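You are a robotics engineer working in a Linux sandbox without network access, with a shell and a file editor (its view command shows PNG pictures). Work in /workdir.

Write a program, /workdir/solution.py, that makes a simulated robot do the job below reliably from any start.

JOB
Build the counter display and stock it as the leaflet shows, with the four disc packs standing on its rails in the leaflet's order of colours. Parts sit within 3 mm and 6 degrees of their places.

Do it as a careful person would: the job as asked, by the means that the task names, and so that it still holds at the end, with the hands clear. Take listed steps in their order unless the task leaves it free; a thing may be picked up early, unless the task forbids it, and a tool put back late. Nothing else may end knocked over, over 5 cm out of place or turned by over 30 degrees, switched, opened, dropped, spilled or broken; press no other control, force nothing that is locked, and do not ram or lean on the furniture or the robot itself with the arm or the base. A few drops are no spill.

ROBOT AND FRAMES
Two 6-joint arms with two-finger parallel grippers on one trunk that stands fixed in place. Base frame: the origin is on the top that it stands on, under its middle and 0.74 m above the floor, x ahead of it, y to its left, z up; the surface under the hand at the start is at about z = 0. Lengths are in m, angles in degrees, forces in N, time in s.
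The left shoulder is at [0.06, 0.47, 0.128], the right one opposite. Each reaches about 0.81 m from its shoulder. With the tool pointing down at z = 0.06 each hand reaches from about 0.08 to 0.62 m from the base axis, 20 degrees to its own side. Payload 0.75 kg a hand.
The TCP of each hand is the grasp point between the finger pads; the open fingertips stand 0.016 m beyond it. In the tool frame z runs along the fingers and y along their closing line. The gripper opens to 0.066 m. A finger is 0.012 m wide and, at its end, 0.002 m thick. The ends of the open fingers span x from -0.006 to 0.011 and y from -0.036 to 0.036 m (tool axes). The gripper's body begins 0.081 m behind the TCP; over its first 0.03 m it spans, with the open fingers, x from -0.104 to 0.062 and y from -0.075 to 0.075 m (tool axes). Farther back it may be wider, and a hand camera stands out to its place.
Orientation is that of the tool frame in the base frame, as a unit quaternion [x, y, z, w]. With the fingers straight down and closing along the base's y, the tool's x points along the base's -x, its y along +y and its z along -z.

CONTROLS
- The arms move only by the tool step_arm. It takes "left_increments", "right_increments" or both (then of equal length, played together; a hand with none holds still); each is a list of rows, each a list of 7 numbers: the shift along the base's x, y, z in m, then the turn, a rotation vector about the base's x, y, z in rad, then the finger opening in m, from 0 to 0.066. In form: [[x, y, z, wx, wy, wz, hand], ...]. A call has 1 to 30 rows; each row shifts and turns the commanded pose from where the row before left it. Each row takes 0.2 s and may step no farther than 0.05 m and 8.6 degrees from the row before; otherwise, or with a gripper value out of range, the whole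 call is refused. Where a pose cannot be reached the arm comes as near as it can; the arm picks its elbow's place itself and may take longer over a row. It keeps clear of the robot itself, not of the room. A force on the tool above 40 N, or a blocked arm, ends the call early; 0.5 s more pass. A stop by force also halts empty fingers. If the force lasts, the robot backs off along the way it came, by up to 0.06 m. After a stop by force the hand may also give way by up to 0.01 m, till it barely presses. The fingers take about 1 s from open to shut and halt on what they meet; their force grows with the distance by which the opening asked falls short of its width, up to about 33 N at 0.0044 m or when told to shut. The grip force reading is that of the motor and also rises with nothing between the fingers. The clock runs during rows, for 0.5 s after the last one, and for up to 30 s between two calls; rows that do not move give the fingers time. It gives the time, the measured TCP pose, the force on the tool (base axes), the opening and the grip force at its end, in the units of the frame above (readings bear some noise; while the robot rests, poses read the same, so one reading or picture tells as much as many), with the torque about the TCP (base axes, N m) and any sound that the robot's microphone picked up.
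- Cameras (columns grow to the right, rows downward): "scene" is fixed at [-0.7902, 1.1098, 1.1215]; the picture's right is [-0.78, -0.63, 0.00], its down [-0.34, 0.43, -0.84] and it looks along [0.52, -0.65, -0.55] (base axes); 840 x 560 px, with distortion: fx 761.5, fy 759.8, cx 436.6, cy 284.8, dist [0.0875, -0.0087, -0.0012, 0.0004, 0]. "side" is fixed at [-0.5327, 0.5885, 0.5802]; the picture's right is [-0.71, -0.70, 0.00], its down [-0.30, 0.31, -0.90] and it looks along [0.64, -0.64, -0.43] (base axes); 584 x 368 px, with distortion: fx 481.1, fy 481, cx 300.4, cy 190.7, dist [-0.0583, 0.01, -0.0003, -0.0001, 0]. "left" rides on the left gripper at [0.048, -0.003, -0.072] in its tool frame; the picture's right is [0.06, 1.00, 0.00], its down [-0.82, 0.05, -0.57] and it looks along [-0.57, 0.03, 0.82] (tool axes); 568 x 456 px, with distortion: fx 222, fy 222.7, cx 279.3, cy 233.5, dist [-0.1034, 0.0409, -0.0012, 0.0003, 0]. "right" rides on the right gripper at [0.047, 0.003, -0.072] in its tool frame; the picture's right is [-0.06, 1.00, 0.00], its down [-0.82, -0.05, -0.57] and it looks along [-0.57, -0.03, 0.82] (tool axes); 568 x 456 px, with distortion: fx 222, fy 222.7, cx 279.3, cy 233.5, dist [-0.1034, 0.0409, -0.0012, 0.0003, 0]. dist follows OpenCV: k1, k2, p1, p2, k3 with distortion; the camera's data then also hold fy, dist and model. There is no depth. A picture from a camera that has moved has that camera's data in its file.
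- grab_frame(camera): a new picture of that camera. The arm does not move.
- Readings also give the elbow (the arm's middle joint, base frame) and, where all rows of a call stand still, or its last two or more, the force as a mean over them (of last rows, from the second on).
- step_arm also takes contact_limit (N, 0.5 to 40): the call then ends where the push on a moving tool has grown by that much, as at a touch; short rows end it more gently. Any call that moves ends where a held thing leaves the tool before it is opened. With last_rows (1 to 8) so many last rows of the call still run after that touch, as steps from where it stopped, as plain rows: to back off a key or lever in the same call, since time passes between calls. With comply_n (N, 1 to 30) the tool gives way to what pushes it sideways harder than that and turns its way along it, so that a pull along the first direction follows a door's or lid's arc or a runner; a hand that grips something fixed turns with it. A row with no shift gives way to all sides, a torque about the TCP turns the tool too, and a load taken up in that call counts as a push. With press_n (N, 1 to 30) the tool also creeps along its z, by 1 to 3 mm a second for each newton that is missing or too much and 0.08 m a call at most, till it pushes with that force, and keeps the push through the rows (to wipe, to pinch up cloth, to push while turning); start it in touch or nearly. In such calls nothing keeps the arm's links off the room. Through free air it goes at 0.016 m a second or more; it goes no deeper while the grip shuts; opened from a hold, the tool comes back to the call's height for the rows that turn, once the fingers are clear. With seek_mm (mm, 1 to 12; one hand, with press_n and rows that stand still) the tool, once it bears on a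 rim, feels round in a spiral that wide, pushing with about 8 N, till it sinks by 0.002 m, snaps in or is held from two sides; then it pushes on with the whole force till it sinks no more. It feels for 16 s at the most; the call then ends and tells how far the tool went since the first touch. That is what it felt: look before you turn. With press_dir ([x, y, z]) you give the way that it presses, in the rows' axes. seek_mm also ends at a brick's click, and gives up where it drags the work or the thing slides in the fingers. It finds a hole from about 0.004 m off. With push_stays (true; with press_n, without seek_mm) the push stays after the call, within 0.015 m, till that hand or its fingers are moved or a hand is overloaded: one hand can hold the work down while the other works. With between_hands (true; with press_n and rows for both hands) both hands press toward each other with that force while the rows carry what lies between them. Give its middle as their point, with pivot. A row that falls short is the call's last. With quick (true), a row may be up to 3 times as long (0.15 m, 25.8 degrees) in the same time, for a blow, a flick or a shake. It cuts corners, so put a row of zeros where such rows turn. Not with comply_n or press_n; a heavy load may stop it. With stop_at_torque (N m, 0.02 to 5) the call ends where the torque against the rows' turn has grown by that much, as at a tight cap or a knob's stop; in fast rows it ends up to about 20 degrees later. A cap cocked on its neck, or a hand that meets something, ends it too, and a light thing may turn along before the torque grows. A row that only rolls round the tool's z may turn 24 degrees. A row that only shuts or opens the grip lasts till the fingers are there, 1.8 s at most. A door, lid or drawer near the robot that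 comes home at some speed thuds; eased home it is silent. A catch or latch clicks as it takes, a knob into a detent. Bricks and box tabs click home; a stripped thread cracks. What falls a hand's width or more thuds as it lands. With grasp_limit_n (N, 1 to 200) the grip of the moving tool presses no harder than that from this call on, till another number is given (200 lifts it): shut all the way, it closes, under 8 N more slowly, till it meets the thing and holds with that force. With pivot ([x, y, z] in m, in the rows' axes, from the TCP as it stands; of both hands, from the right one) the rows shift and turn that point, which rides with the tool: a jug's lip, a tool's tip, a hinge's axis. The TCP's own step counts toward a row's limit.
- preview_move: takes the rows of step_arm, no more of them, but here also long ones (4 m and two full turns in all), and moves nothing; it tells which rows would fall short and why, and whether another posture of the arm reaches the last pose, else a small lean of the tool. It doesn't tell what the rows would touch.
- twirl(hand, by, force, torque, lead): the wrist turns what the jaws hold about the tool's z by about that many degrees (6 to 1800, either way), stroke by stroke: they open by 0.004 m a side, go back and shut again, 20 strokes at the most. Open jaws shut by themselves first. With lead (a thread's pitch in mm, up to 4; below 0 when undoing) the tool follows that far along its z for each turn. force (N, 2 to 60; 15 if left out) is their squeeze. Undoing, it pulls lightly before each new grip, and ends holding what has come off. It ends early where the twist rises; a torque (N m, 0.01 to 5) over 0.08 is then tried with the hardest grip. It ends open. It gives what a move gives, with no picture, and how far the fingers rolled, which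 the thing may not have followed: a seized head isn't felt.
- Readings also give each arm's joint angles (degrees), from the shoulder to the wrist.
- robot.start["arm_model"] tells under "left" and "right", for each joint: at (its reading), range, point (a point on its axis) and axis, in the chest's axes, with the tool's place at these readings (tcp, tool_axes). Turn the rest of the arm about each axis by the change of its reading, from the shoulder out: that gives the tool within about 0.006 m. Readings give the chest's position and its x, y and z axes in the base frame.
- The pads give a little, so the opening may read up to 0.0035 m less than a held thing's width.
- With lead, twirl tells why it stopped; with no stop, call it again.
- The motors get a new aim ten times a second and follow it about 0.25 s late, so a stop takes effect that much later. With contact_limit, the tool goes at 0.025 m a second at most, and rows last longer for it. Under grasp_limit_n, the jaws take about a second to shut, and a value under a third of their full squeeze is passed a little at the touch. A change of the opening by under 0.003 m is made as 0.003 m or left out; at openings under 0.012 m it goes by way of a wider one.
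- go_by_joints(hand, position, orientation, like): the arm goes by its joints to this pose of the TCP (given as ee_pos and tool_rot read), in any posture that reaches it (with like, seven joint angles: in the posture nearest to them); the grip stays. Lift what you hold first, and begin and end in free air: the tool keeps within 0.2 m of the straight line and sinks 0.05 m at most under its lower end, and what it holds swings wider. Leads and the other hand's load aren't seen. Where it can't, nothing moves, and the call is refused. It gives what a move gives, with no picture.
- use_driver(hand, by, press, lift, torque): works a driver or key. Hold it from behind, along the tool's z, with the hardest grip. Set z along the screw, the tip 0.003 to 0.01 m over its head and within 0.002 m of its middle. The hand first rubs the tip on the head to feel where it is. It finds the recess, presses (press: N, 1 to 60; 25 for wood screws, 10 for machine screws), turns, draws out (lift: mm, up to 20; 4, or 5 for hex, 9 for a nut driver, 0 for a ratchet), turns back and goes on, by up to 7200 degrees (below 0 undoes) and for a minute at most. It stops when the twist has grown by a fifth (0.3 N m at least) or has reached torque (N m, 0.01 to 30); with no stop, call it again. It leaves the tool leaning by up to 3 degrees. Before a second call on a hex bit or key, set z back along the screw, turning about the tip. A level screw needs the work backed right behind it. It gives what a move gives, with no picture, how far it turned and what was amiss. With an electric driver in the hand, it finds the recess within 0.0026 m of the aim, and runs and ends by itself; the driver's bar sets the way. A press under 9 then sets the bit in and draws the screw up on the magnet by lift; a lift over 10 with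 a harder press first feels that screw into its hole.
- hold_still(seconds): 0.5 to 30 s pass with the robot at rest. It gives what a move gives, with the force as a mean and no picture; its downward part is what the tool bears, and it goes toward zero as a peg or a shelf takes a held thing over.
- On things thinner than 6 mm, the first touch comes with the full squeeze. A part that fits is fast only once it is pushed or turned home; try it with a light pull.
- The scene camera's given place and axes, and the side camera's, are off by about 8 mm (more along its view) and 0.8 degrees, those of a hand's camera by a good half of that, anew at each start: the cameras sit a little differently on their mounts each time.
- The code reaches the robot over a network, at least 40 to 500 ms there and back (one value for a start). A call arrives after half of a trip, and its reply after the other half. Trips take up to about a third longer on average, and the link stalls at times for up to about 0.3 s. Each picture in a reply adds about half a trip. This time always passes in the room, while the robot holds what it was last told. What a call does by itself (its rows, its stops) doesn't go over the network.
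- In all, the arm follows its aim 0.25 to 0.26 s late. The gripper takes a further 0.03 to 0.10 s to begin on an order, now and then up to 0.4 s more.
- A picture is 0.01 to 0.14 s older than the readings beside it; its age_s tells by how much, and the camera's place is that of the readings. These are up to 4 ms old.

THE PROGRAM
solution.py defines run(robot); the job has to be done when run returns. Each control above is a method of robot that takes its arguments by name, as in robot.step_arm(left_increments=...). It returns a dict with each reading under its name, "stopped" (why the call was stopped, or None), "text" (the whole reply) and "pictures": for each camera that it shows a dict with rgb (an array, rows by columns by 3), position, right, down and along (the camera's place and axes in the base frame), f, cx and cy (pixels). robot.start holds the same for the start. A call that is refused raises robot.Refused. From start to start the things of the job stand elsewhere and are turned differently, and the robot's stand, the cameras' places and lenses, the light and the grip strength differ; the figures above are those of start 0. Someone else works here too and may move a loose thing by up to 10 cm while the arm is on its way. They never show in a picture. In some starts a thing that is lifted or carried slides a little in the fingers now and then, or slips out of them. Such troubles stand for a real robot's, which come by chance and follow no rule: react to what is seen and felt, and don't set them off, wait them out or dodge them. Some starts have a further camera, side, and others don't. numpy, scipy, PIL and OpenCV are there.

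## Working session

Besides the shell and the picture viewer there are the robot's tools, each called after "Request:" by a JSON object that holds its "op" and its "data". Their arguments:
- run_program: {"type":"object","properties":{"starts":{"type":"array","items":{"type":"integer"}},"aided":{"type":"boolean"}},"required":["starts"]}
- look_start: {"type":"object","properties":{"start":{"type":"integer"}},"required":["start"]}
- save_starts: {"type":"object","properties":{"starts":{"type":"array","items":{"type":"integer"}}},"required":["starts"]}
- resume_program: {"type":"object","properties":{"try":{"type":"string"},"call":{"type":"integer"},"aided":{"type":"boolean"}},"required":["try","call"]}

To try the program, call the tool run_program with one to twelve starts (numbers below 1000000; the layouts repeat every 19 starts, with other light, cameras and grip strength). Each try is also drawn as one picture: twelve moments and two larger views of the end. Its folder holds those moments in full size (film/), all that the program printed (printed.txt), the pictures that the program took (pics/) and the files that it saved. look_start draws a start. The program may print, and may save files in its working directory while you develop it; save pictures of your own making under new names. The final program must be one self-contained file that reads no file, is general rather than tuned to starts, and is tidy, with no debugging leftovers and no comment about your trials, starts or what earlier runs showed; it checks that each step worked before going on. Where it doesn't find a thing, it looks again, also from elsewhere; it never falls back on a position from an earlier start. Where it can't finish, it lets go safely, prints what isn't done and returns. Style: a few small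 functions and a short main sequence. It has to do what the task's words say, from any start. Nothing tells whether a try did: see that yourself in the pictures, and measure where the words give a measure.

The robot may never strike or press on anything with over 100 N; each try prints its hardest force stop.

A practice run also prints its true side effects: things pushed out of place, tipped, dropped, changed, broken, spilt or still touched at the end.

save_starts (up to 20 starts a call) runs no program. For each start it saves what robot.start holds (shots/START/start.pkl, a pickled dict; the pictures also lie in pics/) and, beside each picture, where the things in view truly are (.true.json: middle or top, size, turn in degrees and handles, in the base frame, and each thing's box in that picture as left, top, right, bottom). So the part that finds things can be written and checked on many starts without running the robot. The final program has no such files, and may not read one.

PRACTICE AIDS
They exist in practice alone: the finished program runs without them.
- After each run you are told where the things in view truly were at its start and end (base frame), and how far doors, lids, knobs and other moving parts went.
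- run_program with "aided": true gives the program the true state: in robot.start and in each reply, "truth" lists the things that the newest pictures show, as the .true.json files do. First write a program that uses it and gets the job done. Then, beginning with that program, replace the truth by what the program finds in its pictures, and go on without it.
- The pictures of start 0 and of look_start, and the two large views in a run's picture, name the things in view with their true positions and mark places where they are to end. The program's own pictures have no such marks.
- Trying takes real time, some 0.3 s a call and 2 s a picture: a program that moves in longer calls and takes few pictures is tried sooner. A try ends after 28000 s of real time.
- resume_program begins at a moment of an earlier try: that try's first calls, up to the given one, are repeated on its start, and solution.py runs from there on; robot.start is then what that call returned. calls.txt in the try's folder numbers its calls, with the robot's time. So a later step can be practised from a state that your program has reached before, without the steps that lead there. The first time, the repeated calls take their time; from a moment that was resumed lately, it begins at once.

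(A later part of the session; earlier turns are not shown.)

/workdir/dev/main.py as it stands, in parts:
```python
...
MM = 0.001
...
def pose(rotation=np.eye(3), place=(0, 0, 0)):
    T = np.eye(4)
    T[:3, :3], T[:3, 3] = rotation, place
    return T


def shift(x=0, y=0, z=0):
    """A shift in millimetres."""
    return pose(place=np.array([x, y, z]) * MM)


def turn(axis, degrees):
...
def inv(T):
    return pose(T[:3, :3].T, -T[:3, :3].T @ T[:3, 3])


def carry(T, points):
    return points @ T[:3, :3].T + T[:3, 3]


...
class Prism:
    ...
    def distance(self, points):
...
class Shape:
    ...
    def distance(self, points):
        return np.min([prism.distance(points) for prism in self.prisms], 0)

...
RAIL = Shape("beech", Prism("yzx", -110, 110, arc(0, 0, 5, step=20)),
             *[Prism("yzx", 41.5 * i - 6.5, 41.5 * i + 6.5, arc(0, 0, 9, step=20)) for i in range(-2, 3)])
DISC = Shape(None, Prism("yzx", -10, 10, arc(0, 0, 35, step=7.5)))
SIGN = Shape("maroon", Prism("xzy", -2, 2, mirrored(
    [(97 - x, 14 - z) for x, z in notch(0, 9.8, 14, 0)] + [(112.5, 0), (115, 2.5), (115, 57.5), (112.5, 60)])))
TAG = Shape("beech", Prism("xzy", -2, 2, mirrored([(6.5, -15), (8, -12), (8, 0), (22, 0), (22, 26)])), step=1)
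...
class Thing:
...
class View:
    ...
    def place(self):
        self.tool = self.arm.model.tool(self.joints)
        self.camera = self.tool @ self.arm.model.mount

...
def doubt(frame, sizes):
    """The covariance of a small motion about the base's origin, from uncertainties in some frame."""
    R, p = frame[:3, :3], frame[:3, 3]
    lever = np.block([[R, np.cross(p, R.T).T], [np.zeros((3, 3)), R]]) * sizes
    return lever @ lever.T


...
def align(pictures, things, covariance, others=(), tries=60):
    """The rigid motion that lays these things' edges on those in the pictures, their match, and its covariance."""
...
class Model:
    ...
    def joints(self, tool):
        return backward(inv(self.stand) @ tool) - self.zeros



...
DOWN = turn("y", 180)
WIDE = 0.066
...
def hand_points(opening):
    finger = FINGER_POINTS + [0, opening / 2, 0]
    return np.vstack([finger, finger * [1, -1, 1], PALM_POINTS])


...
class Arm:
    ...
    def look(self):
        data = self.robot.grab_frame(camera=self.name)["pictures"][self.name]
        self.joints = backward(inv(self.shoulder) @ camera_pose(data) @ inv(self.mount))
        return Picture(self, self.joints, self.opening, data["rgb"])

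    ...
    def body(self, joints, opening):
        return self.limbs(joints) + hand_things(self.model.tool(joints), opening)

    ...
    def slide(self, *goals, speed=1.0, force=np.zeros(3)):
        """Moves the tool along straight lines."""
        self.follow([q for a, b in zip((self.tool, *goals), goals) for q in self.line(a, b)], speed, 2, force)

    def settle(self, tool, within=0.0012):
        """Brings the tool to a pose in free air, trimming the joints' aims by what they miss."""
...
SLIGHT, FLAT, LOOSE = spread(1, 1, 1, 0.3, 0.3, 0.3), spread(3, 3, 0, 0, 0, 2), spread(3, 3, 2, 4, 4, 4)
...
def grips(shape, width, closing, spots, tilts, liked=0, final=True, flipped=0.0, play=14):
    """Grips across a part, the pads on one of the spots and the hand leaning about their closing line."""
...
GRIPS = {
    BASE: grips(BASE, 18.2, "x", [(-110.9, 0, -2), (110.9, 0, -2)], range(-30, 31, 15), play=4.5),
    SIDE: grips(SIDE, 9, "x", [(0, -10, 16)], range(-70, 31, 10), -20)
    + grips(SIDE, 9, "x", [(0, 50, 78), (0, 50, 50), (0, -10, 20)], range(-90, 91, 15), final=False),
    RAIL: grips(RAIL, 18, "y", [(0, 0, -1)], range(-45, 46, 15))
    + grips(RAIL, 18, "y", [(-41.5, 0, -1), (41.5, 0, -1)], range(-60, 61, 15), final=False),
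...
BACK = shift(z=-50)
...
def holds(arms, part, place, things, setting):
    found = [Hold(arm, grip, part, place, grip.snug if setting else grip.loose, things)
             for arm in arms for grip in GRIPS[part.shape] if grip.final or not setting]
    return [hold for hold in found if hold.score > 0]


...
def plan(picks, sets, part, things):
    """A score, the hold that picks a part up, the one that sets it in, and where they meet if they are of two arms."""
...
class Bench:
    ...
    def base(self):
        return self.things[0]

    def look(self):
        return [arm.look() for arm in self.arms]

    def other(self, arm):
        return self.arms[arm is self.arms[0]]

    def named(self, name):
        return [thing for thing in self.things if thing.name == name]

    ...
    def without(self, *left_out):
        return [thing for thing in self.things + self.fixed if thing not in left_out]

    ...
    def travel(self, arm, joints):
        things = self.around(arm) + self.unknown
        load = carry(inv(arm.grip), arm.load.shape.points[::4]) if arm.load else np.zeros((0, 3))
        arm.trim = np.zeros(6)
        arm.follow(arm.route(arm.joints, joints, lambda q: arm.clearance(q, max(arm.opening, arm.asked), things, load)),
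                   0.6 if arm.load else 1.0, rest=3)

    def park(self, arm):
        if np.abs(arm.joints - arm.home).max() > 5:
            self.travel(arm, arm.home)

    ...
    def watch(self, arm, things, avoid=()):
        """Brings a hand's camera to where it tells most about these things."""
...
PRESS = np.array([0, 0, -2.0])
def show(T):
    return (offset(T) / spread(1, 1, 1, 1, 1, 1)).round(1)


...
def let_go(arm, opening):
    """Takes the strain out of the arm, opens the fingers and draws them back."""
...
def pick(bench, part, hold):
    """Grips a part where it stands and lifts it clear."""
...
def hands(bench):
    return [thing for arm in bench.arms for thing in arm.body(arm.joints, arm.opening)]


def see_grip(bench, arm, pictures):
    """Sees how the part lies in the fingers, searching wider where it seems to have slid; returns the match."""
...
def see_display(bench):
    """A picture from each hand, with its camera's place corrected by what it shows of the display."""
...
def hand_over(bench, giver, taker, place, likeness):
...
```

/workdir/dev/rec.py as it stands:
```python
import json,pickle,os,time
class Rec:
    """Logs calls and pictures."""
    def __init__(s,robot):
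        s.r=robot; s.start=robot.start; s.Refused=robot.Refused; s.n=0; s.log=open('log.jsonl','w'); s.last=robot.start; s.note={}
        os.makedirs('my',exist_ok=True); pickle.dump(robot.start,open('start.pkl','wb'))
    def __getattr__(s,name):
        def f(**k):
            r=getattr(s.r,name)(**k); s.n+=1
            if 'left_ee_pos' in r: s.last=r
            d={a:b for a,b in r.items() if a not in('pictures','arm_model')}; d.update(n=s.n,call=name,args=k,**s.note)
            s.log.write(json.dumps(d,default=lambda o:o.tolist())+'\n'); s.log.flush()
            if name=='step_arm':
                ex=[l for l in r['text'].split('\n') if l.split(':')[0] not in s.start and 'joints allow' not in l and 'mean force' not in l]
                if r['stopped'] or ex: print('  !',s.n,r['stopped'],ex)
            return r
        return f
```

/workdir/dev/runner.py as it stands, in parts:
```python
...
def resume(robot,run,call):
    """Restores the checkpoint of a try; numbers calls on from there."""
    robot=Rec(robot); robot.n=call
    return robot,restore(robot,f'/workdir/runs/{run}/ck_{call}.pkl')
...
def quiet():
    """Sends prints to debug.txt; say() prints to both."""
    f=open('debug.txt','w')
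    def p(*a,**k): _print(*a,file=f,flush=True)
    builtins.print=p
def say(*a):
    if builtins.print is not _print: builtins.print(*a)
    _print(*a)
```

```bash
cd /workdir; cat runs/020_start57/debug.txt | cut -c1-200; echo; grep -v "found\|CHECK" runs/020_start50/debug.txt | cut -c1-160
```

```text
   calibration [0.78 0.88 0.85 0.76 0.84 0.87 0.84 0.77 0.82 0.81 0.81 0.83 0.77 0.83] [0.5 0.4 0.5 0.7 0.7 0.5 0.3 1.1 0.7 0.3 0.4 0.7 0.7 0.6]
   found plan walnut 0.82 0.4 [ 0.502 -0.149  0.061]
   found rack beech 0.75 0.48 [0.355 0.257 0.009]
   found sign rest beech 0.73 0.46 [0.212 0.285 0.007]
   found rail rest walnut 0.66 0.65 [ 0.24  -0.241  0.011]
   found pack rest beech 0.72 0.58 [ 0.369 -0.241  0.005]
   found pack pink 0.84 0.59 [ 0.267 -0.424  0.035]
   found pack yellow 0.85 0.78 [ 0.097 -0.124  0.035]
   found pack green 0.81 0.62 [ 0.424 -0.456  0.035]
   found pack white 0.82 0.5 [ 0.038 -0.267  0.035]
   order ('pink', 'white', 'yellow', 'green') 3.0
CHECKPOINT 79 stock
   workability 0.09
   drag 0.38 ('left', 5, array([0.283, 0.099]), -20)
   pick base 0.15 0.07 [0. 0. 0. 0. 0. 0.]
CHECKPOINT 82 trouble
TROUBLE base the base is not where it was 82

   calibration [0.75 0.84 0.85 0.84 0.87 0.9  0.82 0.83 0.9  0.86 0.89 0.86 0.78 0.88] [0.4 1.1 0.8 0.7 0.4 0.4 0.4 1.4 0.6 0.6 0.3 0.4 0.3 0.3]
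   order ('pink', 'white', 'yellow', 'green') 3.0
   workability 0.0
   drag 0.16 ('right', 14, array([0.327, 0.046]), -50)
   pick base 0.82 0.82 [-0.4  0.   0.3 -0.5 -0.2  0. ]
      at [-1.2  1.2 -1.5 -0.2 -0.2  0.1]
      shut [-1.1  0.7 -1.2 -0.1 -0.1  0.1] 0.0179
      drag [ 1.7 -0.7 -0.8  0.5  0.4 -0.1] [ 0.8 -1.9 -0.7 -0.4 -0.5 -0. ]
      drag [ 0.8 -0.2 -1.1 -0.  -0.4  0.3] [ 0.1 -0.4  1.   0.4  0.1 -0.3]
      drag [-3.   4.1  0.2 -0.2 -0.5  0.1] [-4.1  3.2  1.1  0.5  0.2 -0. ]
      drag [ 10.7 -10.7  -3.5   1.    1.    0.7] [10.8 -9.5 -0.9 -1.  -0.8 -1. ]
      drag [ 1.5 -1.4 -1.   0.7  1.  -0.6] [ 1.6 -2.6 -1.  -1.  -0.8  0.4]
      drag [ 3.9 -5.5 -1.   1.1  0.8 -0.1] [ 5.7 -3.8 -2.  -0.8 -1.  -0.2]
      drag [ 1.9 -5.  -0.5  1.1  0.1 -0.4] [ 5.2 -2.1 -2.2 -0.1 -1.2  0.1]
      drag [ 0.7  0.  -0.1 -0.5 -0.2  0.3] [-0.1 -0.4  0.9  0.2  0.5 -0.1]
      drag [-1.4  8.6  0.5 -1.  -0.2 -0.3] [-8.7  0.4  1.6  0.2  0.9  0.6]
      drag [ 0.6  3.3  0.   0.   0.  -0.8] [-3.2 -2.  -0.6 -0.  -0.2  0.8]
      drag [ 0.1 -0.4  0.4 -0.1  0.  -0.7] [ 0.5 -1.3 -0.6 -0.  -0.1  0.7]
      drag [ 1.1 -0.8  0.5  0.7 -0.1 -0.6] [ 1.  -1.6 -2.3  0.1 -0.8  0.4]
      drag [ 0.5 -4.1  0.2  0.2  0.1  0.6] [ 4.1  0.8 -0.3 -0.1  0.  -0.6]
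      drag [ 0.5 -0.4  0.7  0.6 -0.1 -0.8] [ 0.6 -1.6 -2.4  0.1 -0.8  0.6]
      opened [ 0.2  0.3 -0.1 -0.1 -0.   0.1]
      back [  1.9   0.6 -49.   -0.3   0.4  -0.1]
   dragged 0.7609123900237921 [ 0.2 -1.5 -0.  -0.   0.   0.4]
side  0.19 left 0.90 tilt 0 elbow 78 right 0.69 tilt 60 elbow 105 HANDOVER 43 10
side  0.22 left 1.00 tilt 0 elbow 68 right 0.69 tilt 60 elbow 105 HANDOVER 40 10
   pick side 0.81 0.7 [-0.7 -0.2  0.2  0.1 -0.5 -0.3]
      at [ 0.7 -0.1 -0.8  0.1 -0.2 -0.2]
      shut [ 1.1 -0.   0.2 -0.1  0.   0. ] 0.0084
      grip 8 0.66 [-0.1  0.6 -1.7 -0.3  0.   0.7]
      at [ 0.2 -0.4 -0.9  0.3 -0.1  0.1]
      shut [ 0.5  0.2 -0.   0.1  0.   0.2] 0.0079
      opened [ 0.1 -0.4 -0.3  0.1 -0.   0.2]
      back [ -2.   -2.6 -46.8   0.2  -0.4  -0.4]
      display 0.78 [-0.3  0.6 -0.6  0.   0.2  0.2]
         camera 0.81 [ 0.4  0.1  0.6  0.  -0.1 -0. ]
         camera 0.79 [-0.1 -0.8  0.2  0.   0.   0. ]
      grip 1 0.77 [ 0.1  0.4 -5.5  0.3 -0.2  0.1]
      down [-2.7 -1.1  0.6 -0.3 11.6 -0.2]
      drag [ 0.7 -0.2 -2.5 -0.1 12.2 -0. ]
      yaw [ 2.9  0.3 -3.1 -0.3 11.4  0.3]
      deeper [ 2.8  1.2 -7.3  0.4 -0.5 -0. ]
      deeper [  2.6   1.4 -11.6   0.2  -0.7  -0. ]
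      deeper [  2.7   0.8 -13.   -0.1  -0.5  -0.1]
      display 0.78 [-2.  -0.6  0.1  0.   0.1 -0.4]
         camera 0.82 [ 0.2  0.1  0.8  0.  -0.1 -0. ]
         camera 0.82 [-0.  -0.8  0.   0.   0.   0. ]
      grip 1 0.77 [ 0.7 -0.3 -1.8 -0.1 -0.2 -0.3]
   set side [ 0.2  0.2  0.2 -0.   0.2  0. ] 0.5
      opened [ 0.3 -1.5  0.   0.5  0.   0.3]
      back [ -3.   -0.2 -50.6  -0.   -0.4  -0.4]
      display 0.82 [-0.1  0.3  0.   0.2  0.   0.3]
         camera 0.84 [ 0.2  0.2  0.7 -0.  -0.1 -0.1]
         camera 0.9 [-0.3 -0.9  0.4 -0.1 -0.1  0.1]
   left 0.77 [ 0.3  0.1 -0.1 -0.2 -0.1 -0.1]
side  0.78 left 0.88 tilt 10 elbow 103 left 0.88 tilt 10 elbow 89  43 19
TROUBLE 1 no clear way for the right arm 159
```

View /workdir/runs/020_start57/film.png

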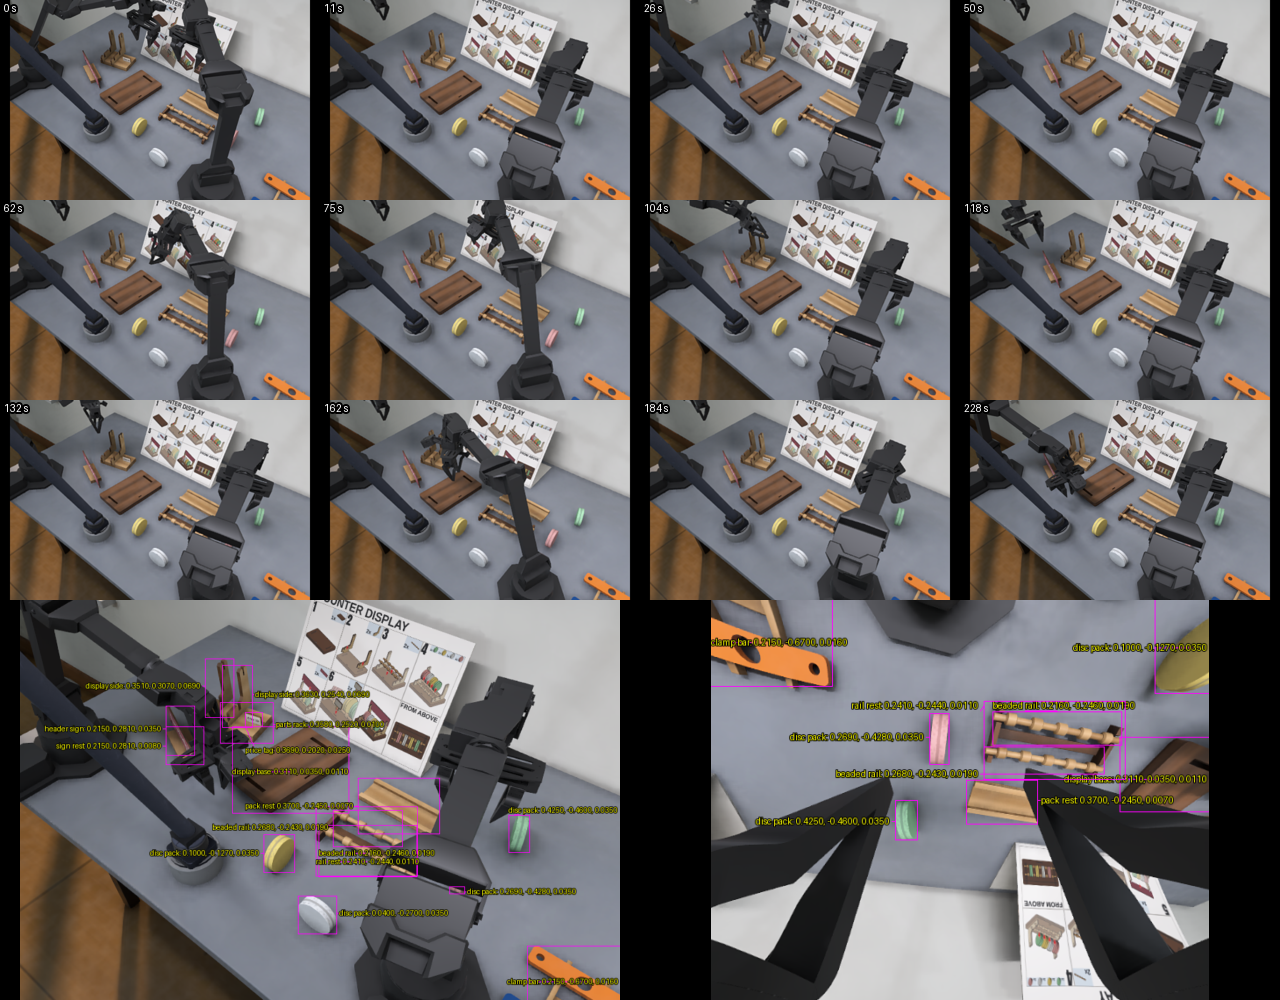

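```bash
cd /workdir; ls runs/020_start44/my | tail -22; cat dev/ov.py; python dev/ov.py 020_start44 $(ls runs/020_start44/my | grep tag | cut -c1-3 | sed 's/^0*//' | head -8 | tr '\n' ' ')
```

```text
086_rack.jpg
087_tag.jpg
088_base.jpg
089_tag.jpg
090_tag.jpg
091_tag.jpg
092_base.jpg
093_tag.jpg
094_base.jpg
095_tag.jpg
096_tag.jpg
097_tag.jpg
098_base.jpg
099_tag.jpg
100_base.jpg
101_tag.jpg
102_tag.jpg
103_tag.jpg
104_base.jpg
105_tag.jpg
106_base.jpg
107_tag.jpg
import cv2,numpy as np,sys,glob
run=sys.argv[1]; ims=[]
for n in sys.argv[2:]:
    im=cv2.imread(glob.glob(f'/workdir/runs/{run}/my/{int(n):03d}_*')[0])
    if im.shape[1]<1000: im=np.hstack([im,0*im])
    ims.append(im)
im=np.vstack(ims); im=(255*(im/255.)**0.7).astype(np.uint8)
if len(ims)>2: im=cv2.resize(im,None,fx=.7,fy=.7,interpolation=cv2.INTER_AREA)
cv2.imwrite('/workdir/v/a.png',im)
```

View /workdir/v/a.png

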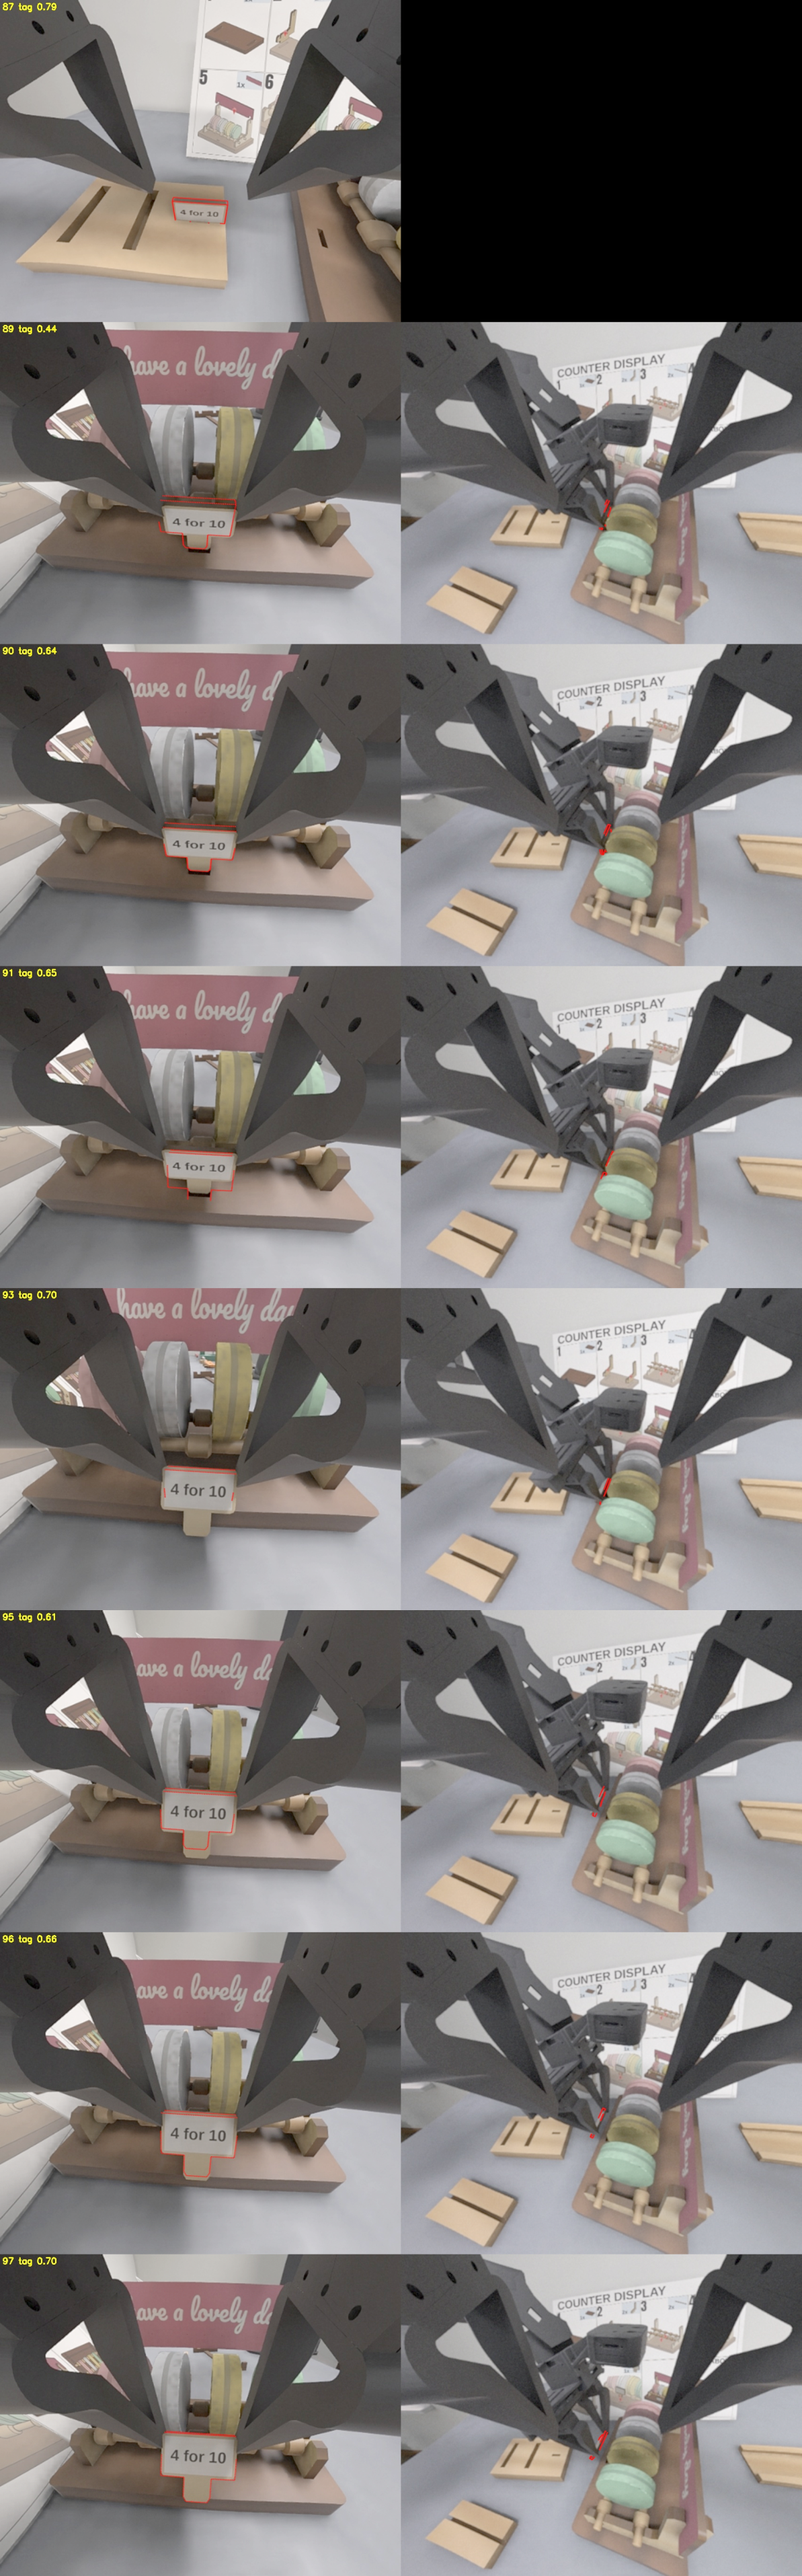

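```bash
cd /workdir
cat dev/t12.py; cat > dev/t16.py <<'EOF'
import sys; sys.path.insert(0,'/workdir/dev')
from main import *
discs=[Thing('d',DISC,shift(41.5*(i-1.5),-10,52)) for i in range(4)]+[Thing('r',RAIL,shift(0,-34,20)),Thing('s',SIGN,shift(0,50,78))]
goal=shift(0,-61.7,0)
for z in (17,19,21):
  for tilt in (0,15,30,45):
    out=[]
    for lean,depth,op in ((12,3,4),(8,5,4),(6,6,4),(6,6,12),(3,8,4),(0,10,4)):
        c=[]
        for flip in (0,180):
            tool=shift(0,0,z)@turn('y',tilt)@DOWN@turn('z',flip)@shift(-5,0,-10)
            edge=shift(0,-2,-15)
            T=goal@edge@shift(0,0,15-depth)@turn('x',lean)@inv(edge)@tool
            c.append(distance(carry(T,hand_points(op*MM)),discs)/MM)
        out.append(np.round(c,1))
    print(z,tilt,*out)
EOF
python dev/t16.py
```

```text
from sv import *
for n in map(int,sys.argv[1:]):
    st,tr=shot(n); arms=[A0(st,h) for h in('left','right')]; T=truth_things(tr); t0=time.time()
    L=[t for t in T if t.name=='leaflet'][0]; B=[t for t in T if t.name=='base'][0].pose
    T+=[Thing('tent',TENT,L.pose@turn('x',29.5)@shift(z=-5)),Thing('mast',MAST,np.eye(4)),Thing('wall',WALL,np.eye(4)),Thing('stand',STAND,shift(60,470)),Thing('stand',STAND,shift(60,-470))]
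    print('start',n,B[:2,3].round(2),round(heading(B)))
    G={'side':[shift(-97),shift(97)],'rail':[shift(0,14,20),shift(0,-34,20)],'disc':[shift(41.5*(i-1.5),-10,52) for i in range(4)],'sign':[shift(0,50,78)],'tag':[shift(0,-61.7,0)]}
    for k,gs in G.items():
        for part,g in zip([t for t in T if t.name==k],gs):
            o=[t for t in T if t is not part]
            try: plan(holds(arms,part,part.pose,o,False),holds(arms,part,B@g,o,True),part,o)
            except Trouble as e: print('   !!!',e)
            part.pose=B@g
    print('time',round(time.time()-t0))
17 0 [11.3 11.3] [6.3 6.3] [3.8 3.8] [-0. -0.] [-1.4 -1.4] [-5.5 -5.5]
17 15 [9.  9.6] [3.6 3.7] [0.6 0.6] [-2.8 -2.8] [-3.7 -3.9] [-6.  -5.7]
17 30 [3.9 7.2] [-1.8  2.1] [-4.7 -0.8] [-7.1 -4.2] [-7.1 -4.2] [-7.1 -6.5]
17 45 [-2.5  0.6] [-5.8 -3.6] [-6.5 -3.6] [-6.5 -4.8] [-6.5 -6.6] [-8.7 -9.3]
19 0 [12.1 12.1] [7. 7.] [4.4 4.4] [0.6 0.6] [-0.2 -0.2] [-5.5 -5.5]
19 15 [ 9.5 10.4] [4.7 4.8] [1.6 1.7] [-1.6 -1.6] [-3.3 -3.2] [-6.  -5.7]
19 30 [5.1 8. ] [-0.9  3.2] [-3.8  0.1] [-7.1 -3.2] [-7.1 -4.2] [-7.1 -6.5]
19 45 [-2.1  1.5] [-5.8 -3.6] [-6.5 -3.6] [-6.5 -3.6] [-6.5 -5.6] [-8.7 -9.3]
21 0 [13.1 13.1] [7.7 7.7] [5. 5.] [1.3 1.3] [1. 1.] [-4.4 -4.4]
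21 15 [10.3 11.2] [5.5 5.9] [2.7 2.8] [-0.7 -0.3] [-2.3 -2.3] [-6.  -5.7]
21 30 [6.3 8.8] [0.3 4.3] [-2.8  1.2] [-6.2 -2.2] [-7.1 -3.7] [-7.1 -6.1]
21 45 [-1.5  2.5] [-5.7 -3. ] [-6.5 -3.6] [-6.5 -3.6] [-6.5 -4.4] [-8.6 -9.3]
```

```bash
cd /workdir; grep CHECK runs/020_start52/debug.txt runs/020_start44/debug.txt | tr '\n' ' '; ls runs/019_start*/ck_*; grep -v "found\|CHECK" runs/020_start52/debug.txt | cut -c1-120 | grep -v "camera\|drag \[\|opened\|back\|   at \|shut" | head -120
```

```text
runs/020_start52/debug.txt:CHECKPOINT 81 stock runs/020_start52/debug.txt:CHECKPOINT 114 base runs/020_start52/debug.txt:CHECKPOINT 144 0 runs/020_start52/debug.txt:CHECKPOINT 177 1 runs/020_start52/debug.txt:CHECKPOINT 231 2 runs/020_start52/debug.txt:CHECKPOINT 259 3 runs/020_start52/debug.txt:CHECKPOINT 293 4 runs/020_start52/debug.txt:CHECKPOINT 318 5 runs/020_start52/debug.txt:CHECKPOINT 345 6 runs/020_start52/debug.txt:CHECKPOINT 379 7 runs/020_start52/debug.txt:CHECKPOINT 413 8 runs/020_start52/debug.txt:CHECKPOINT 488 9 runs/020_start44/debug.txt:CHECKPOINT 80 stock runs/020_start44/debug.txt:CHECKPOINT 117 base runs/020_start44/debug.txt:CHECKPOINT 149 0 runs/020_start44/debug.txt:CHECKPOINT 180 1 runs/020_start44/debug.txt:CHECKPOINT 214 2 runs/020_start44/debug.txt:CHECKPOINT 267 3 runs/020_start44/debug.txt:CHECKPOINT 294 4 runs/020_start44/debug.txt:CHECKPOINT 325 5 runs/020_start44/debug.txt:CHECKPOINT 359 6 runs/020_start44/debug.txt:CHECKPOINT 391 7 runs/020_start44/debug.txt:CHECKPOINT 501 8 runs/020_start44/debug.txt:CHECKPOINT 626 9 runs/019_start38/ck_108.pkl
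runs/019_start38/ck_143.pkl
runs/019_start38/ck_171.pkl
runs/019_start38/ck_198.pkl
runs/019_start38/ck_238.pkl
runs/019_start38/ck_267.pkl
runs/019_start38/ck_294.pkl
runs/019_start38/ck_320.pkl
runs/019_start38/ck_356.pkl
runs/019_start38/ck_386.pkl
runs/019_start38/ck_77.pkl
runs/019_start39/ck_108.pkl
runs/019_start39/ck_142.pkl
runs/019_start39/ck_174.pkl
runs/019_start39/ck_202.pkl
runs/019_start39/ck_235.pkl
runs/019_start39/ck_267.pkl
runs/019_start39/ck_294.pkl
runs/019_start39/ck_324.pkl
runs/019_start39/ck_387.pkl
runs/019_start39/ck_80.pkl
runs/019_start40/ck_108.pkl
runs/019_start40/ck_135.pkl
runs/019_start40/ck_159.pkl
runs/019_start40/ck_186.pkl
runs/019_start40/ck_219.pkl
runs/019_start40/ck_248.pkl
runs/019_start40/ck_278.pkl
runs/019_start40/ck_307.pkl
runs/019_start40/ck_335.pkl
runs/019_start40/ck_406.pkl
runs/019_start40/ck_78.pkl
runs/019_start41/ck_113.pkl
runs/019_start41/ck_140.pkl
runs/019_start41/ck_169.pkl
runs/019_start41/ck_202.pkl
runs/019_start41/ck_235.pkl
runs/019_start41/ck_278.pkl
runs/019_start41/ck_312.pkl
runs/019_start41/ck_340.pkl
runs/019_start41/ck_409.pkl
runs/019_start41/ck_463.pkl
runs/019_start41/ck_79.pkl
runs/019_start42/ck_108.pkl
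runs/019_start42/ck_137.pkl
runs/019_start42/ck_167.pkl
runs/019_start42/ck_198.pkl
runs/019_start42/ck_241.pkl
runs/019_start42/ck_270.pkl
runs/019_start42/ck_298.pkl
runs/019_start42/ck_327.pkl
runs/019_start42/ck_356.pkl
runs/019_start42/ck_387.pkl
runs/019_start42/ck_79.pkl
runs/019_start43/ck_126.pkl
runs/019_start43/ck_167.pkl
runs/019_start43/ck_195.pkl
runs/019_start43/ck_224.pkl
runs/019_start43/ck_251.pkl
runs/019_start43/ck_279.pkl
runs/019_start43/ck_307.pkl
runs/019_start43/ck_332.pkl
runs/019_start43/ck_366.pkl
runs/019_start43/ck_409.pkl
runs/019_start43/ck_81.pkl
   calibration [0.85 0.91 0.9  0.92 0.85 0.87 0.89 0.8  0.87 0.83 0.86 0.87 0.84 0.88] [0.5 0.6 0.2 0.5 0.3 0.3 0.5 0.5 
   order ('pink', 'white', 'yellow', 'green') 2.986111111111111
   workability 0.0
   drag 0.28 ('left', 14, array([0.19 , 0.057]), -38)
   pick base 0.86 0.86 [ 0.3 -0.5  0.5  0.1  0.  -0.1]
   dragged 0.7766316181993872 [-0.   0.3 -0.  -0.   0.   0.2]
side  0.76 left 0.88 tilt 10 elbow 105 left 0.86 tilt 10 elbow 52  34 12
side  0.76 left 0.88 tilt 10 elbow 98 left 0.86 tilt 10 elbow 52  33 12
   pick side 0.84 0.87 [ 0.7 -0.7  0.4  0.2  0.1  0.1]
      display 0.67 [ 0.4 -0.5  0.1  0.1  0.3  0.1]
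      grip 1 0.76 [-1.1  1.  -3.5  0.3  0.7 -0.2]
      down [-1.8  1.4 -1.5  0.4 12.   0.1]
      yaw [ 1.9  0.7 -2.4  0.6 11.5  0.8]
      deeper [ 2.7  0.5 -6.4  0.2 -0.6 -0.1]
      deeper [  2.4   0.6 -10.4   0.3  -0.6   0.3]
      deeper [  2.6   0.8 -15.1   0.2  -0.6   0.4]
      display 0.6 [-2.5 -0.6  0.   0.2  0.   0.1]
      grip 1 0.75 [ 0.   0.2  0.5  0.2  0.2 -0.1]
   set side [ 0.1 -0.2  0.4 -0.2  0.7  0.2] 1.5
      display 0.71 [-0.5  0.5 -0.   0.   0.   0.2]
   left 0.75 [ 0.3 -0.2  0.3 -0.  -0.3  0.1]
side  0.78 left 0.88 tilt 10 elbow 105 left 0.88 tilt 10 elbow 96  34 4
   pick side 0.8 0.77 [-2.3 -0.2  0.3  0.1  0.1  0. ]
      display 0.73 [ 0.7  1.3 -0.5  0.  -0.3 -0.8]
      grip 1 0.77 [-0.3  2.5 -2.6  0.2  0.2 -0.6]
      down [-1.4 -1.  -2.2 -0.3 11.9  0.3]
      yaw [ 1.4  0.4 -5.1  0.3 11.7 -0.3]
      deeper [ 1.7 -0.2 -6.5 -0.  -0.1  0.4]
      deeper [ 1.7 -0.1 -9.6 -0.2 -0.2 -0.1]
      deeper [  1.8  -0.3 -15.5  -0.   -0.1   0.1]
      display 0.7 [ 1.7  0.1 -0.2 -0.  -0.  -0.1]
      grip 1 0.76 [-0.1  0.1  0.3 -0.2  0.3 -0.1]
   set side [-0.1 -0.4  0.1 -0.2  0.3  0.1] 0.4
      display 0.68 [-0.3 -0.7  0.5  0.1 -0.2  0.2]
   left 0.76 [ 0.1 -0.2 -0.5 -0.6  0.2  0. ]
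rail  0.76 right 0.82 tilt 15 elbow 103 right 0.92 tilt 15 elbow 62  44 18
rail  0.77 right 0.83 tilt 15 elbow 124 right 0.92 tilt 15 elbow 62  46 18
   pick rail 0.64 0.74 [ 0.8  0.5  0.9 -0.1 -0.1 -0. ]
      display 0.78 [-0.2 -0.2  0.1 -0.4 -0.   0.3]
      grip 8 0.66 [-0.2 -1.2 -0.3  0.2 -0.2  0.1]
      feel [0. 0.] [-0.  -1.8 18.  -0.5 -0.2 -0.1]
      feel [0. 0.] [ 0.4 -1.3 14.5 -0.5 -0.2  0.1]
      feel [0. 0.] [ 1.  -1.8 12.9 -0.8 -0.3  0.2]
      feel [-0.4  0.5] [ 0.6 -0.9 14.7 -1.1 -0.5  0. ]
      feel [-0.8  0.9] [ 0.   0.7 15.9 -0.8 -0.5 -0.1]
      feel [-1.8  0.4] [-2.7  0.5 15.1 -0.7 -0.3  0.2]
      feel [1.2 1.6] [ 0.4  0.8 15.3 -0.7 -0.4 -0.2]
      feel [4.  0.6] [ 1.8  0.3 14.3 -0.2 -0.3 -0.2]
      feel [-4.  -1.1] [-2.8 -0.4 13.2 -0.5 -0.2 -0. ]
      feel [0.8 4. ] [-0.3  2.7 12.1 -0.9 -0.2 -0. ]
      feel [-0.8 -4. ] [-1.2 -1.3  8.6  0.   0.  -0.3]
      feel [-0.8 -4. ] [-0.7 -1.3  4.8  0.3 -0.  -0.1]
      feel [-0.8 -4. ] [ 0.1 -2.   1.   0.3  0.   0.3]
      display 0.75 [ 0.2  0.8  0.1 -0.2 -0.  -0.2]
      grip 8 0.64 [ 0.2  0.2  0.2  0.1  0.3 -0.4]
   set rail [ 0.8 -0.5 -0.2  0.1  0.  -0.1] 1.0
      display 0.79 [-0.1 -0.   0.1 -0.  -0.   0. ]
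   left 0.7 [ 0.5  0.3 -0.   1.7 -0.1 -0.1]
rail  0.85 right 0.85 tilt 15 elbow 103 right 1.00 tilt 0 elbow 58  44 20
   pick rail 0.69 0.73 [-0.3 -1.1  1.2 -0.   0.3 -0. ]
      display 0.73 [-0.4  0.1  0.2  0.1  0.1 -0. ]
      grip 8 0.65 [-0.5 -0.5 -3.8 -0.2 -0.5 -0.1]
      feel [0. 0.] [-0.6  0.6 16.4  0.3  0.3 -0.2]
      feel [0. 0.] [ 0.2 -0.3 10.4  0.1  0.2 -0.2]
      feel [0. 0.] [ 0.1 -0.2  4.  -0.   0.2  0.1]
      feel [0. 0.] [ 0.1  0.3 -0.7  0.1  0.1 -0.1]
      display 0.73 [-0.2 -0.3 -0.1  0.1  0.   0.1]
      grip 8 0.67 [ 0.3  0.   0.2 -0.1 -0.3  0.1]
   set rail [ 0.5  0.6 -0.3 -0.1 -0.3 -0.1] 1.1
      display 0.7 [ 0.2  0.2  0.1  0.  -0.  -0.1]
   left 0.67 [ 0.5  0.7 -0.3 -0.3 -0.  -0. ]
pack  0.98 right 1.00 tilt 4 elbow 119 right 0.98 tilt 20 elbow 59  2 4
   pick pack 0.9 0.9 [-0.4  0.9 -0.1 -0.   0.2  0.4]
      display 0.6 [ 0.8  0.4 -0.4 -0.  -0.   0. ]
      grip 1 0.81 [ 0.9  0.2  1.2  0.   0.7 -0. ]
      feel [0. 0.] [ 0.4  4.2 11.1  0.7  0.4 -0. ]
      feel [0. 0.] [-1.3 -1.5  6.7  0.4  0.2  0.2]
      feel [0. 0.] [-0.1 -0.5  1.5  0.2 -0.   0. ]
      display 0.58 [ 0.2  0.2 -0.2 -0.1  0.1  0.1]
      grip 1 0.76 [ 1.   0.4 -0.4  1.4 -0.5 -0. ]
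   set pack [ 0.4 -0.1 -0.6  1.4 -0.2 -0.4] 0.8
      display 0.61 [ 0.3  0.2  0.1 -0.   0.  -0. ]
   left 0.87 [ 0.  -0.2 -0.5  2.4 -0.1 -0.2]
pack  0.74 right 1.00 tilt 3 elbow 93 right 0.74 tilt 10 elbow 56  4 4
   pick pack 0.93 0.93 [ 0.6 -0.5 -0.4  0.2 -0.1 -0.1]
      display 0.63 [-0.4 -0.1 -0.2  0.1  0.1  0.1]
      grip 1 0.8 [-0.7 -2.  -0.2 -1.1  0.7  0.1]
      feel [0. 0.] [-0.9  2.   4.4  0.5  0.2 -0.1]
      feel [0. 0.] [-0.1 -0.7  0.3 -0.1 -0.2 -0.2]
      display 0.6 [-0.   0.3  0.1 -0.  -0.   0. ]
      grip 1 0.84 [ 0.6 -1.7 -0.1 -0.6 -0.4 -0.1]
   set pack [ 0.6 -2.   0.2 -0.8 -0.6 -0.3] 2.1
      display 0.6 [ 0.2 -0.1 -0.2  0.   0.1 -0.1]
   left 0.86 [ 1.3  0.1 -0.7  0.4  0.3  0. ]
pack  0.74 right 1.00 tilt 1 elbow 61 right 0.74 tilt 10 elbow 59  2 4
   pick pack 0.96 0.97 [ 0.3  0.3 -0.4 -0.  -0.8  0.3]
      display 0.63 [-0.5 -0.7  0.3 -0.1 -0.2 -0. ]
      grip 1 0.83 [-0.4 -0.4  0.3 -0.6 -1.2  0.1]
      feel [0. 0.] [-1.5 -0.8  9.9  0.1  0.  -0.4]
      feel [0. 0.] [-0.   0.1  5.2  0.   0.2 -0. ]
      feel [0. 0.] [ 0.8 -0.1  0.7 -0.   0.   0.1]
      display 0.63 [ 0.1 -0.2 -0.1 -0.1 -0.1  0.1]
      grip 1 0.86 [-1.3 -0.4  0.1 -0.3  0.4 -0.2]
   set pack [ 0.3 -0.3 -0.8 -0.3  0.2 -0.4] 0.9
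      display 0.62 [-0.1 -0.1 -0.  -0.  -0.  -0.2]
   left 0.91 [-0.4  0.1 -0.8  0.6  0.1 -0.2]
pack  0.74 right 1.00 tilt 2 elbow 60 right 0.74 tilt 10 elbow 64  2 4
   pick pack 0.94 0.94 [-1.3  1.1 -0.2  0.   0.5 -0.1]
      display 0.6 [ 0.2 -0.3 -0.1 -0.1  0.  -0.1]
      grip 1 0.82 [-1.2 -0.5 -2.4 -1.   2.  -0. ]
      feel [0. 0.] [ 1.2  0.9  9.6 -0.2 -0.1  0.1]
      feel [0. 0.] [-1.8  0.7  3.9  0.3  0.   0. ]
      feel [0. 0.] [-0.8 -0.6 -0.6  0.   0.1 -0.3]
      display 0.58 [ 0.2  0.1 -0.1 -0.1  0.   0.1]
      grip 1 0.84 [-1.3 -0.4  0.1 -0.2 -0.3  0.1]
   set pack [-2.   0.2 -0.1  0.1 -0.1  0.2] 2.2
      display 0.63 [-0.1  0.2  0.2  0.   0.1 -0.1]
   left 0.88 [-1.9  0.1 -0.7 -0.6  0.2  0.1]
sign  1.00 left 1.00 tilt 0 elbow 119 left 1.00 tilt 0 elbow 81  56 34
   pick sign 0.95 0.95 [-0.5 -0.1  0.4 -0.  -0.1  0. ]
```

```bash
cd /workdir; cat > dev/x_tag.py <<'EOF'
import sys; sys.path.insert(0,'/workdir/dev')
from runner import *
def tag_test(robot,run,call,trials=5):
    robot,(bench,order,i)=resume(robot,run,call); quiet()
    part=bench.named('tag')[0]; base=bench.base
    M.GRIPS[TAG]=grips(TAG,4,'y',[(0,0,19)],(-15,0,15),play=10)
    edge=shift(0,-2,-15); place=shift(0,-61.7,0)
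    def at(y,z,lean,yaw=0): return base.pose@place@edge@shift(0,y,15+z)@turn('z',yaw)@turn('x',lean)@inv(edge)
    def where(t): say('   ',t,show(inv(edge)@shift(z=-15)@inv(base.pose@place)@part.pose@edge))
    things=bench.without(part)
    score,first,last,mp=plan(holds(bench.arms,part,part.pose,things,False),holds(bench.arms,part,at(0,-4,10),things,True),part,things)
    say(score,mp is not None)
    pick(bench,part,first)
    if mp: hand_over(bench,first,last,*mp)
    arm=last.arm
    bench.travel(arm,arm.model.joints(at(0,13,12)@arm.grip))
    bench.watch(bench.other(arm),[part],arm.body(arm.model.joints(at(0,-4,10)@arm.grip@BACK),WIDE))
    for k in range(trials):
        say('grip',see_grip(bench,arm,see_display(bench)))
        g=arm.grip; drag=PRESS-1.5*base.pose[:3,1]
        arm.settle(at(2.5,5,12)@g,0.0015); where('hover')
        arm.slide(at(2.5,-1.5,12)@g,speed=0.5,force=PRESS); where('down')
        arm.slide(*[at(y,-2,12)@g for y in np.linspace(2.5,-0.3,6)],force=drag); where('drag')
        arm.slide(*[at(-0.3,-3.5,12,yaw)@g for yaw in (1,2,0,-2,0,1,-1,0)],force=drag); where('yaw')
        arm.slide(at(-0.3,-5,8)@g,force=drag); where('8')
        arm.slide(at(0,-8,6)@g,force=PRESS); where('6')
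        if k<trials-1:
            arm.slide(at(0,-3,8)@g,at(0,13,12)@g,speed=0.5)
    bench.look()
    let_go(arm,0.008)
    pictures=see_display(bench)
    part.pose=base.pose@place
    motion,match,_=M.align(pictures,[part],doubt(part.pose,LOOSE),bench.without(part)+hands(bench))
    say('left',round(match,2),show(inv(part.pose)@motion@part.pose))
    for arm in bench.arms: bench.park(arm)
EOF
cat > solution.py <<'EOF'
import sys; sys.path.insert(0,'/workdir/dev')
from x_tag import *
def run(robot): tag_test(robot,'020_start52',413)
EOF
```

```text
(no output)
```

Request:
{"op": "resume_program", "data": {"try": "020_start52", "call": 413}}

```text
start 52: the program crashed; ended at 1117 s after 25 calls; force stops 0; side effects: di price is still touched; picture: runs/021_start52/film.png
truly, at the start (base frame, m): display base middle [0.338, 0.004, 0.011], turned -11.0 degrees; display side middle [0.392, 0.26, 0.069], turned -97.0 degrees; display side middle [0.385, 0.205, 0.069], turned -97.0 degrees; price tag middle [0.374, 0.154, 0.025], turned -97.0 degrees; header sign middle [0.23, 0.239, 0.035], turned -84.0 degrees; beaded rail middle [0.208, -0.22, 0.019], turned -86.0 degrees; beaded rail middle [0.26, -0.216, 0.019], turned -86.0 degrees; disc pack middle [0.347, -0.475, 0.035], turned 36.0 degrees; disc pack middle [0.361, -0.238, 0.035], turned 175.0 degrees; disc pack middle [0.536, -0.304, 0.035], turned -158.0 degrees; disc pack middle [0.556, -0.454, 0.035], turned -125.0 degrees; pack rest middle [0.413, -0.26, 0.007], turned -92.0 degrees; parts rack middle [0.38, 0.206, 0.01], turned -97.0 degrees; rail rest middle [0.233, -0.218, 0.011], turned -86.0 degrees; sign rest middle [0.23, 0.239, 0.008], turned -84.0 degrees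; leaflet middle [0.605, 0.019, 0.133], turned -85.0 degrees
truly, at the end (base frame, m): display base middle [0.187, 0.059, 0.015], turned -36.0 degrees; display side middle [0.115, 0.126, 0.074], turned -36.0 degrees; display side middle [0.272, 0.011, 0.074], turned -36.0 degrees; price tag middle [0.15, 0.009, 0.045], turned -36.0 degrees; header sign middle [0.223, 0.108, 0.13], turned 144.0 degrees; beaded rail middle [0.198, 0.075, 0.045], turned 144.0 degrees; beaded rail middle [0.17, 0.035, 0.048], turned 144.0 degrees; disc pack middle [0.135, 0.093, 0.078], turned -36.0 degrees; disc pack middle [0.167, 0.07, 0.078], turned -36.0 degrees; disc pack middle [0.202, 0.044, 0.078], turned 144.0 degrees; disc pack middle [0.237, 0.019, 0.078], turned -36.0 degrees; rail rest middle [0.235, -0.218, 0.011], turned -86.0 degrees; sign rest middle [0.231, 0.239, 0.008], turned -84.0 degrees; pack rest middle [0.413, -0.26, 0.007], turned -92.0 degrees; parts rack middle [0.38, 0.209, 0.01], turned -97.0 degrees; leaflet middle [0.605, 0.019, 0.133], turned -85.0 degrees
0.7429322404222498 False
grip 0.6461260679770788
    hover [ 0.1  3.3  5.5 12.   0.1 -0.5]
    down [ 0.2  2.8 -0.  12.2  0.2  0.2]
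    drag [-0.6 -0.7 -3.2 12.1  0.3  0.6]
    yaw [-0.6 -0.7 -3.7 11.9  0.5  0.2]
    8 [-0.6 -1.  -4.7  7.8  0.6  0.3]
    6 [-0.1 -0.1 -6.5  6.   0.4 -0.5]
```

```bash
cd /workdir; cat > solution.py <<'EOF'
import sys; sys.path.insert(0,'/workdir/dev')
from x_tag import *
def run(robot):
    for run,call in (('020_start52',413),('020_start44',501),('019_start40',335),('019_start42',356),('019_start38',356),('019_start41',409),('019_start43',366)):
        if os.getcwd().endswith(run[3:]): tag_test(robot,run,call,1)
EOF
```

```text
(no output)
```

Request:
{"op": "resume_program", "data": {"try": "020_start52", "call": 413}}

```text
start 52: the program ran to its end; ended at 1141 s after 36 calls; force stops 0; side effects: none; picture: runs/022_start52/film.png
truly, at the start (base frame, m): display base middle [0.338, 0.004, 0.011], turned -11.0 degrees; display side middle [0.392, 0.26, 0.069], turned -97.0 degrees; display side middle [0.385, 0.205, 0.069], turned -97.0 degrees; price tag middle [0.374, 0.154, 0.025], turned -97.0 degrees; header sign middle [0.23, 0.239, 0.035], turned -84.0 degrees; beaded rail middle [0.208, -0.22, 0.019], turned -86.0 degrees; beaded rail middle [0.26, -0.216, 0.019], turned -86.0 degrees; disc pack middle [0.347, -0.475, 0.035], turned 36.0 degrees; disc pack middle [0.361, -0.238, 0.035], turned 175.0 degrees; disc pack middle [0.536, -0.304, 0.035], turned -158.0 degrees; disc pack middle [0.556, -0.454, 0.035], turned -125.0 degrees; pack rest middle [0.413, -0.26, 0.007], turned -92.0 degrees; parts rack middle [0.38, 0.206, 0.01], turned -97.0 degrees; rail rest middle [0.233, -0.218, 0.011], turned -86.0 degrees; sign rest middle [0.23, 0.239, 0.008], turned -84.0 degrees; leaflet middle [0.605, 0.019, 0.133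], turned -85.0 degrees
truly, at the end (base frame, m): display base middle [0.187, 0.058, 0.011], turned -36.0 degrees; display side middle [0.113, 0.122, 0.071], turned -36.0 degrees; display side middle [0.27, 0.007, 0.071], turned -36.0 degrees; price tag middle [0.152, 0.01, 0.027], turned -36.0 degrees; header sign middle [0.218, 0.101, 0.13], turned 144.0 degrees; beaded rail middle [0.197, 0.073, 0.042], turned 144.0 degrees; beaded rail middle [0.169, 0.032, 0.042], turned 144.0 degrees; disc pack middle [0.132, 0.089, 0.073], turned -36.0 degrees; disc pack middle [0.165, 0.065, 0.073], turned -36.0 degrees; disc pack middle [0.2, 0.04, 0.073], turned 144.0 degrees; disc pack middle [0.234, 0.015, 0.073], turned -36.0 degrees; sign rest middle [0.231, 0.239, 0.008], turned -84.0 degrees; rail rest middle [0.235, -0.218, 0.011], turned -86.0 degrees; pack rest middle [0.413, -0.26, 0.007], turned -92.0 degrees; parts rack middle [0.381, 0.209, 0.01], turned -97.0 degrees; clamp bar middle [0.265, -0.72, 0.016], turned -90.0 degrees
0.7429322404222498 False
grip 0.6620389370223079
    hover [ 0.8  2.4  4.8 11.7 -0.2 -0.1]
    down [-0.1  0.7 -1.2 11.5  0.1  0. ]
    drag [-1.6 -0.7 -2.5 12.   0.4  0.4]
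    yaw [-1.1 -0.9 -3.3 11.5  0.4  0.2]
    8 [-1.  -0.8 -4.4  7.5  0.1 -0.1]
    6 [-0.2 -0.3 -6.5  6.   0.  -0.2]
left 0.69 [-0.5  0.2 -1.5  1.4 -0.4 -0.7]
```

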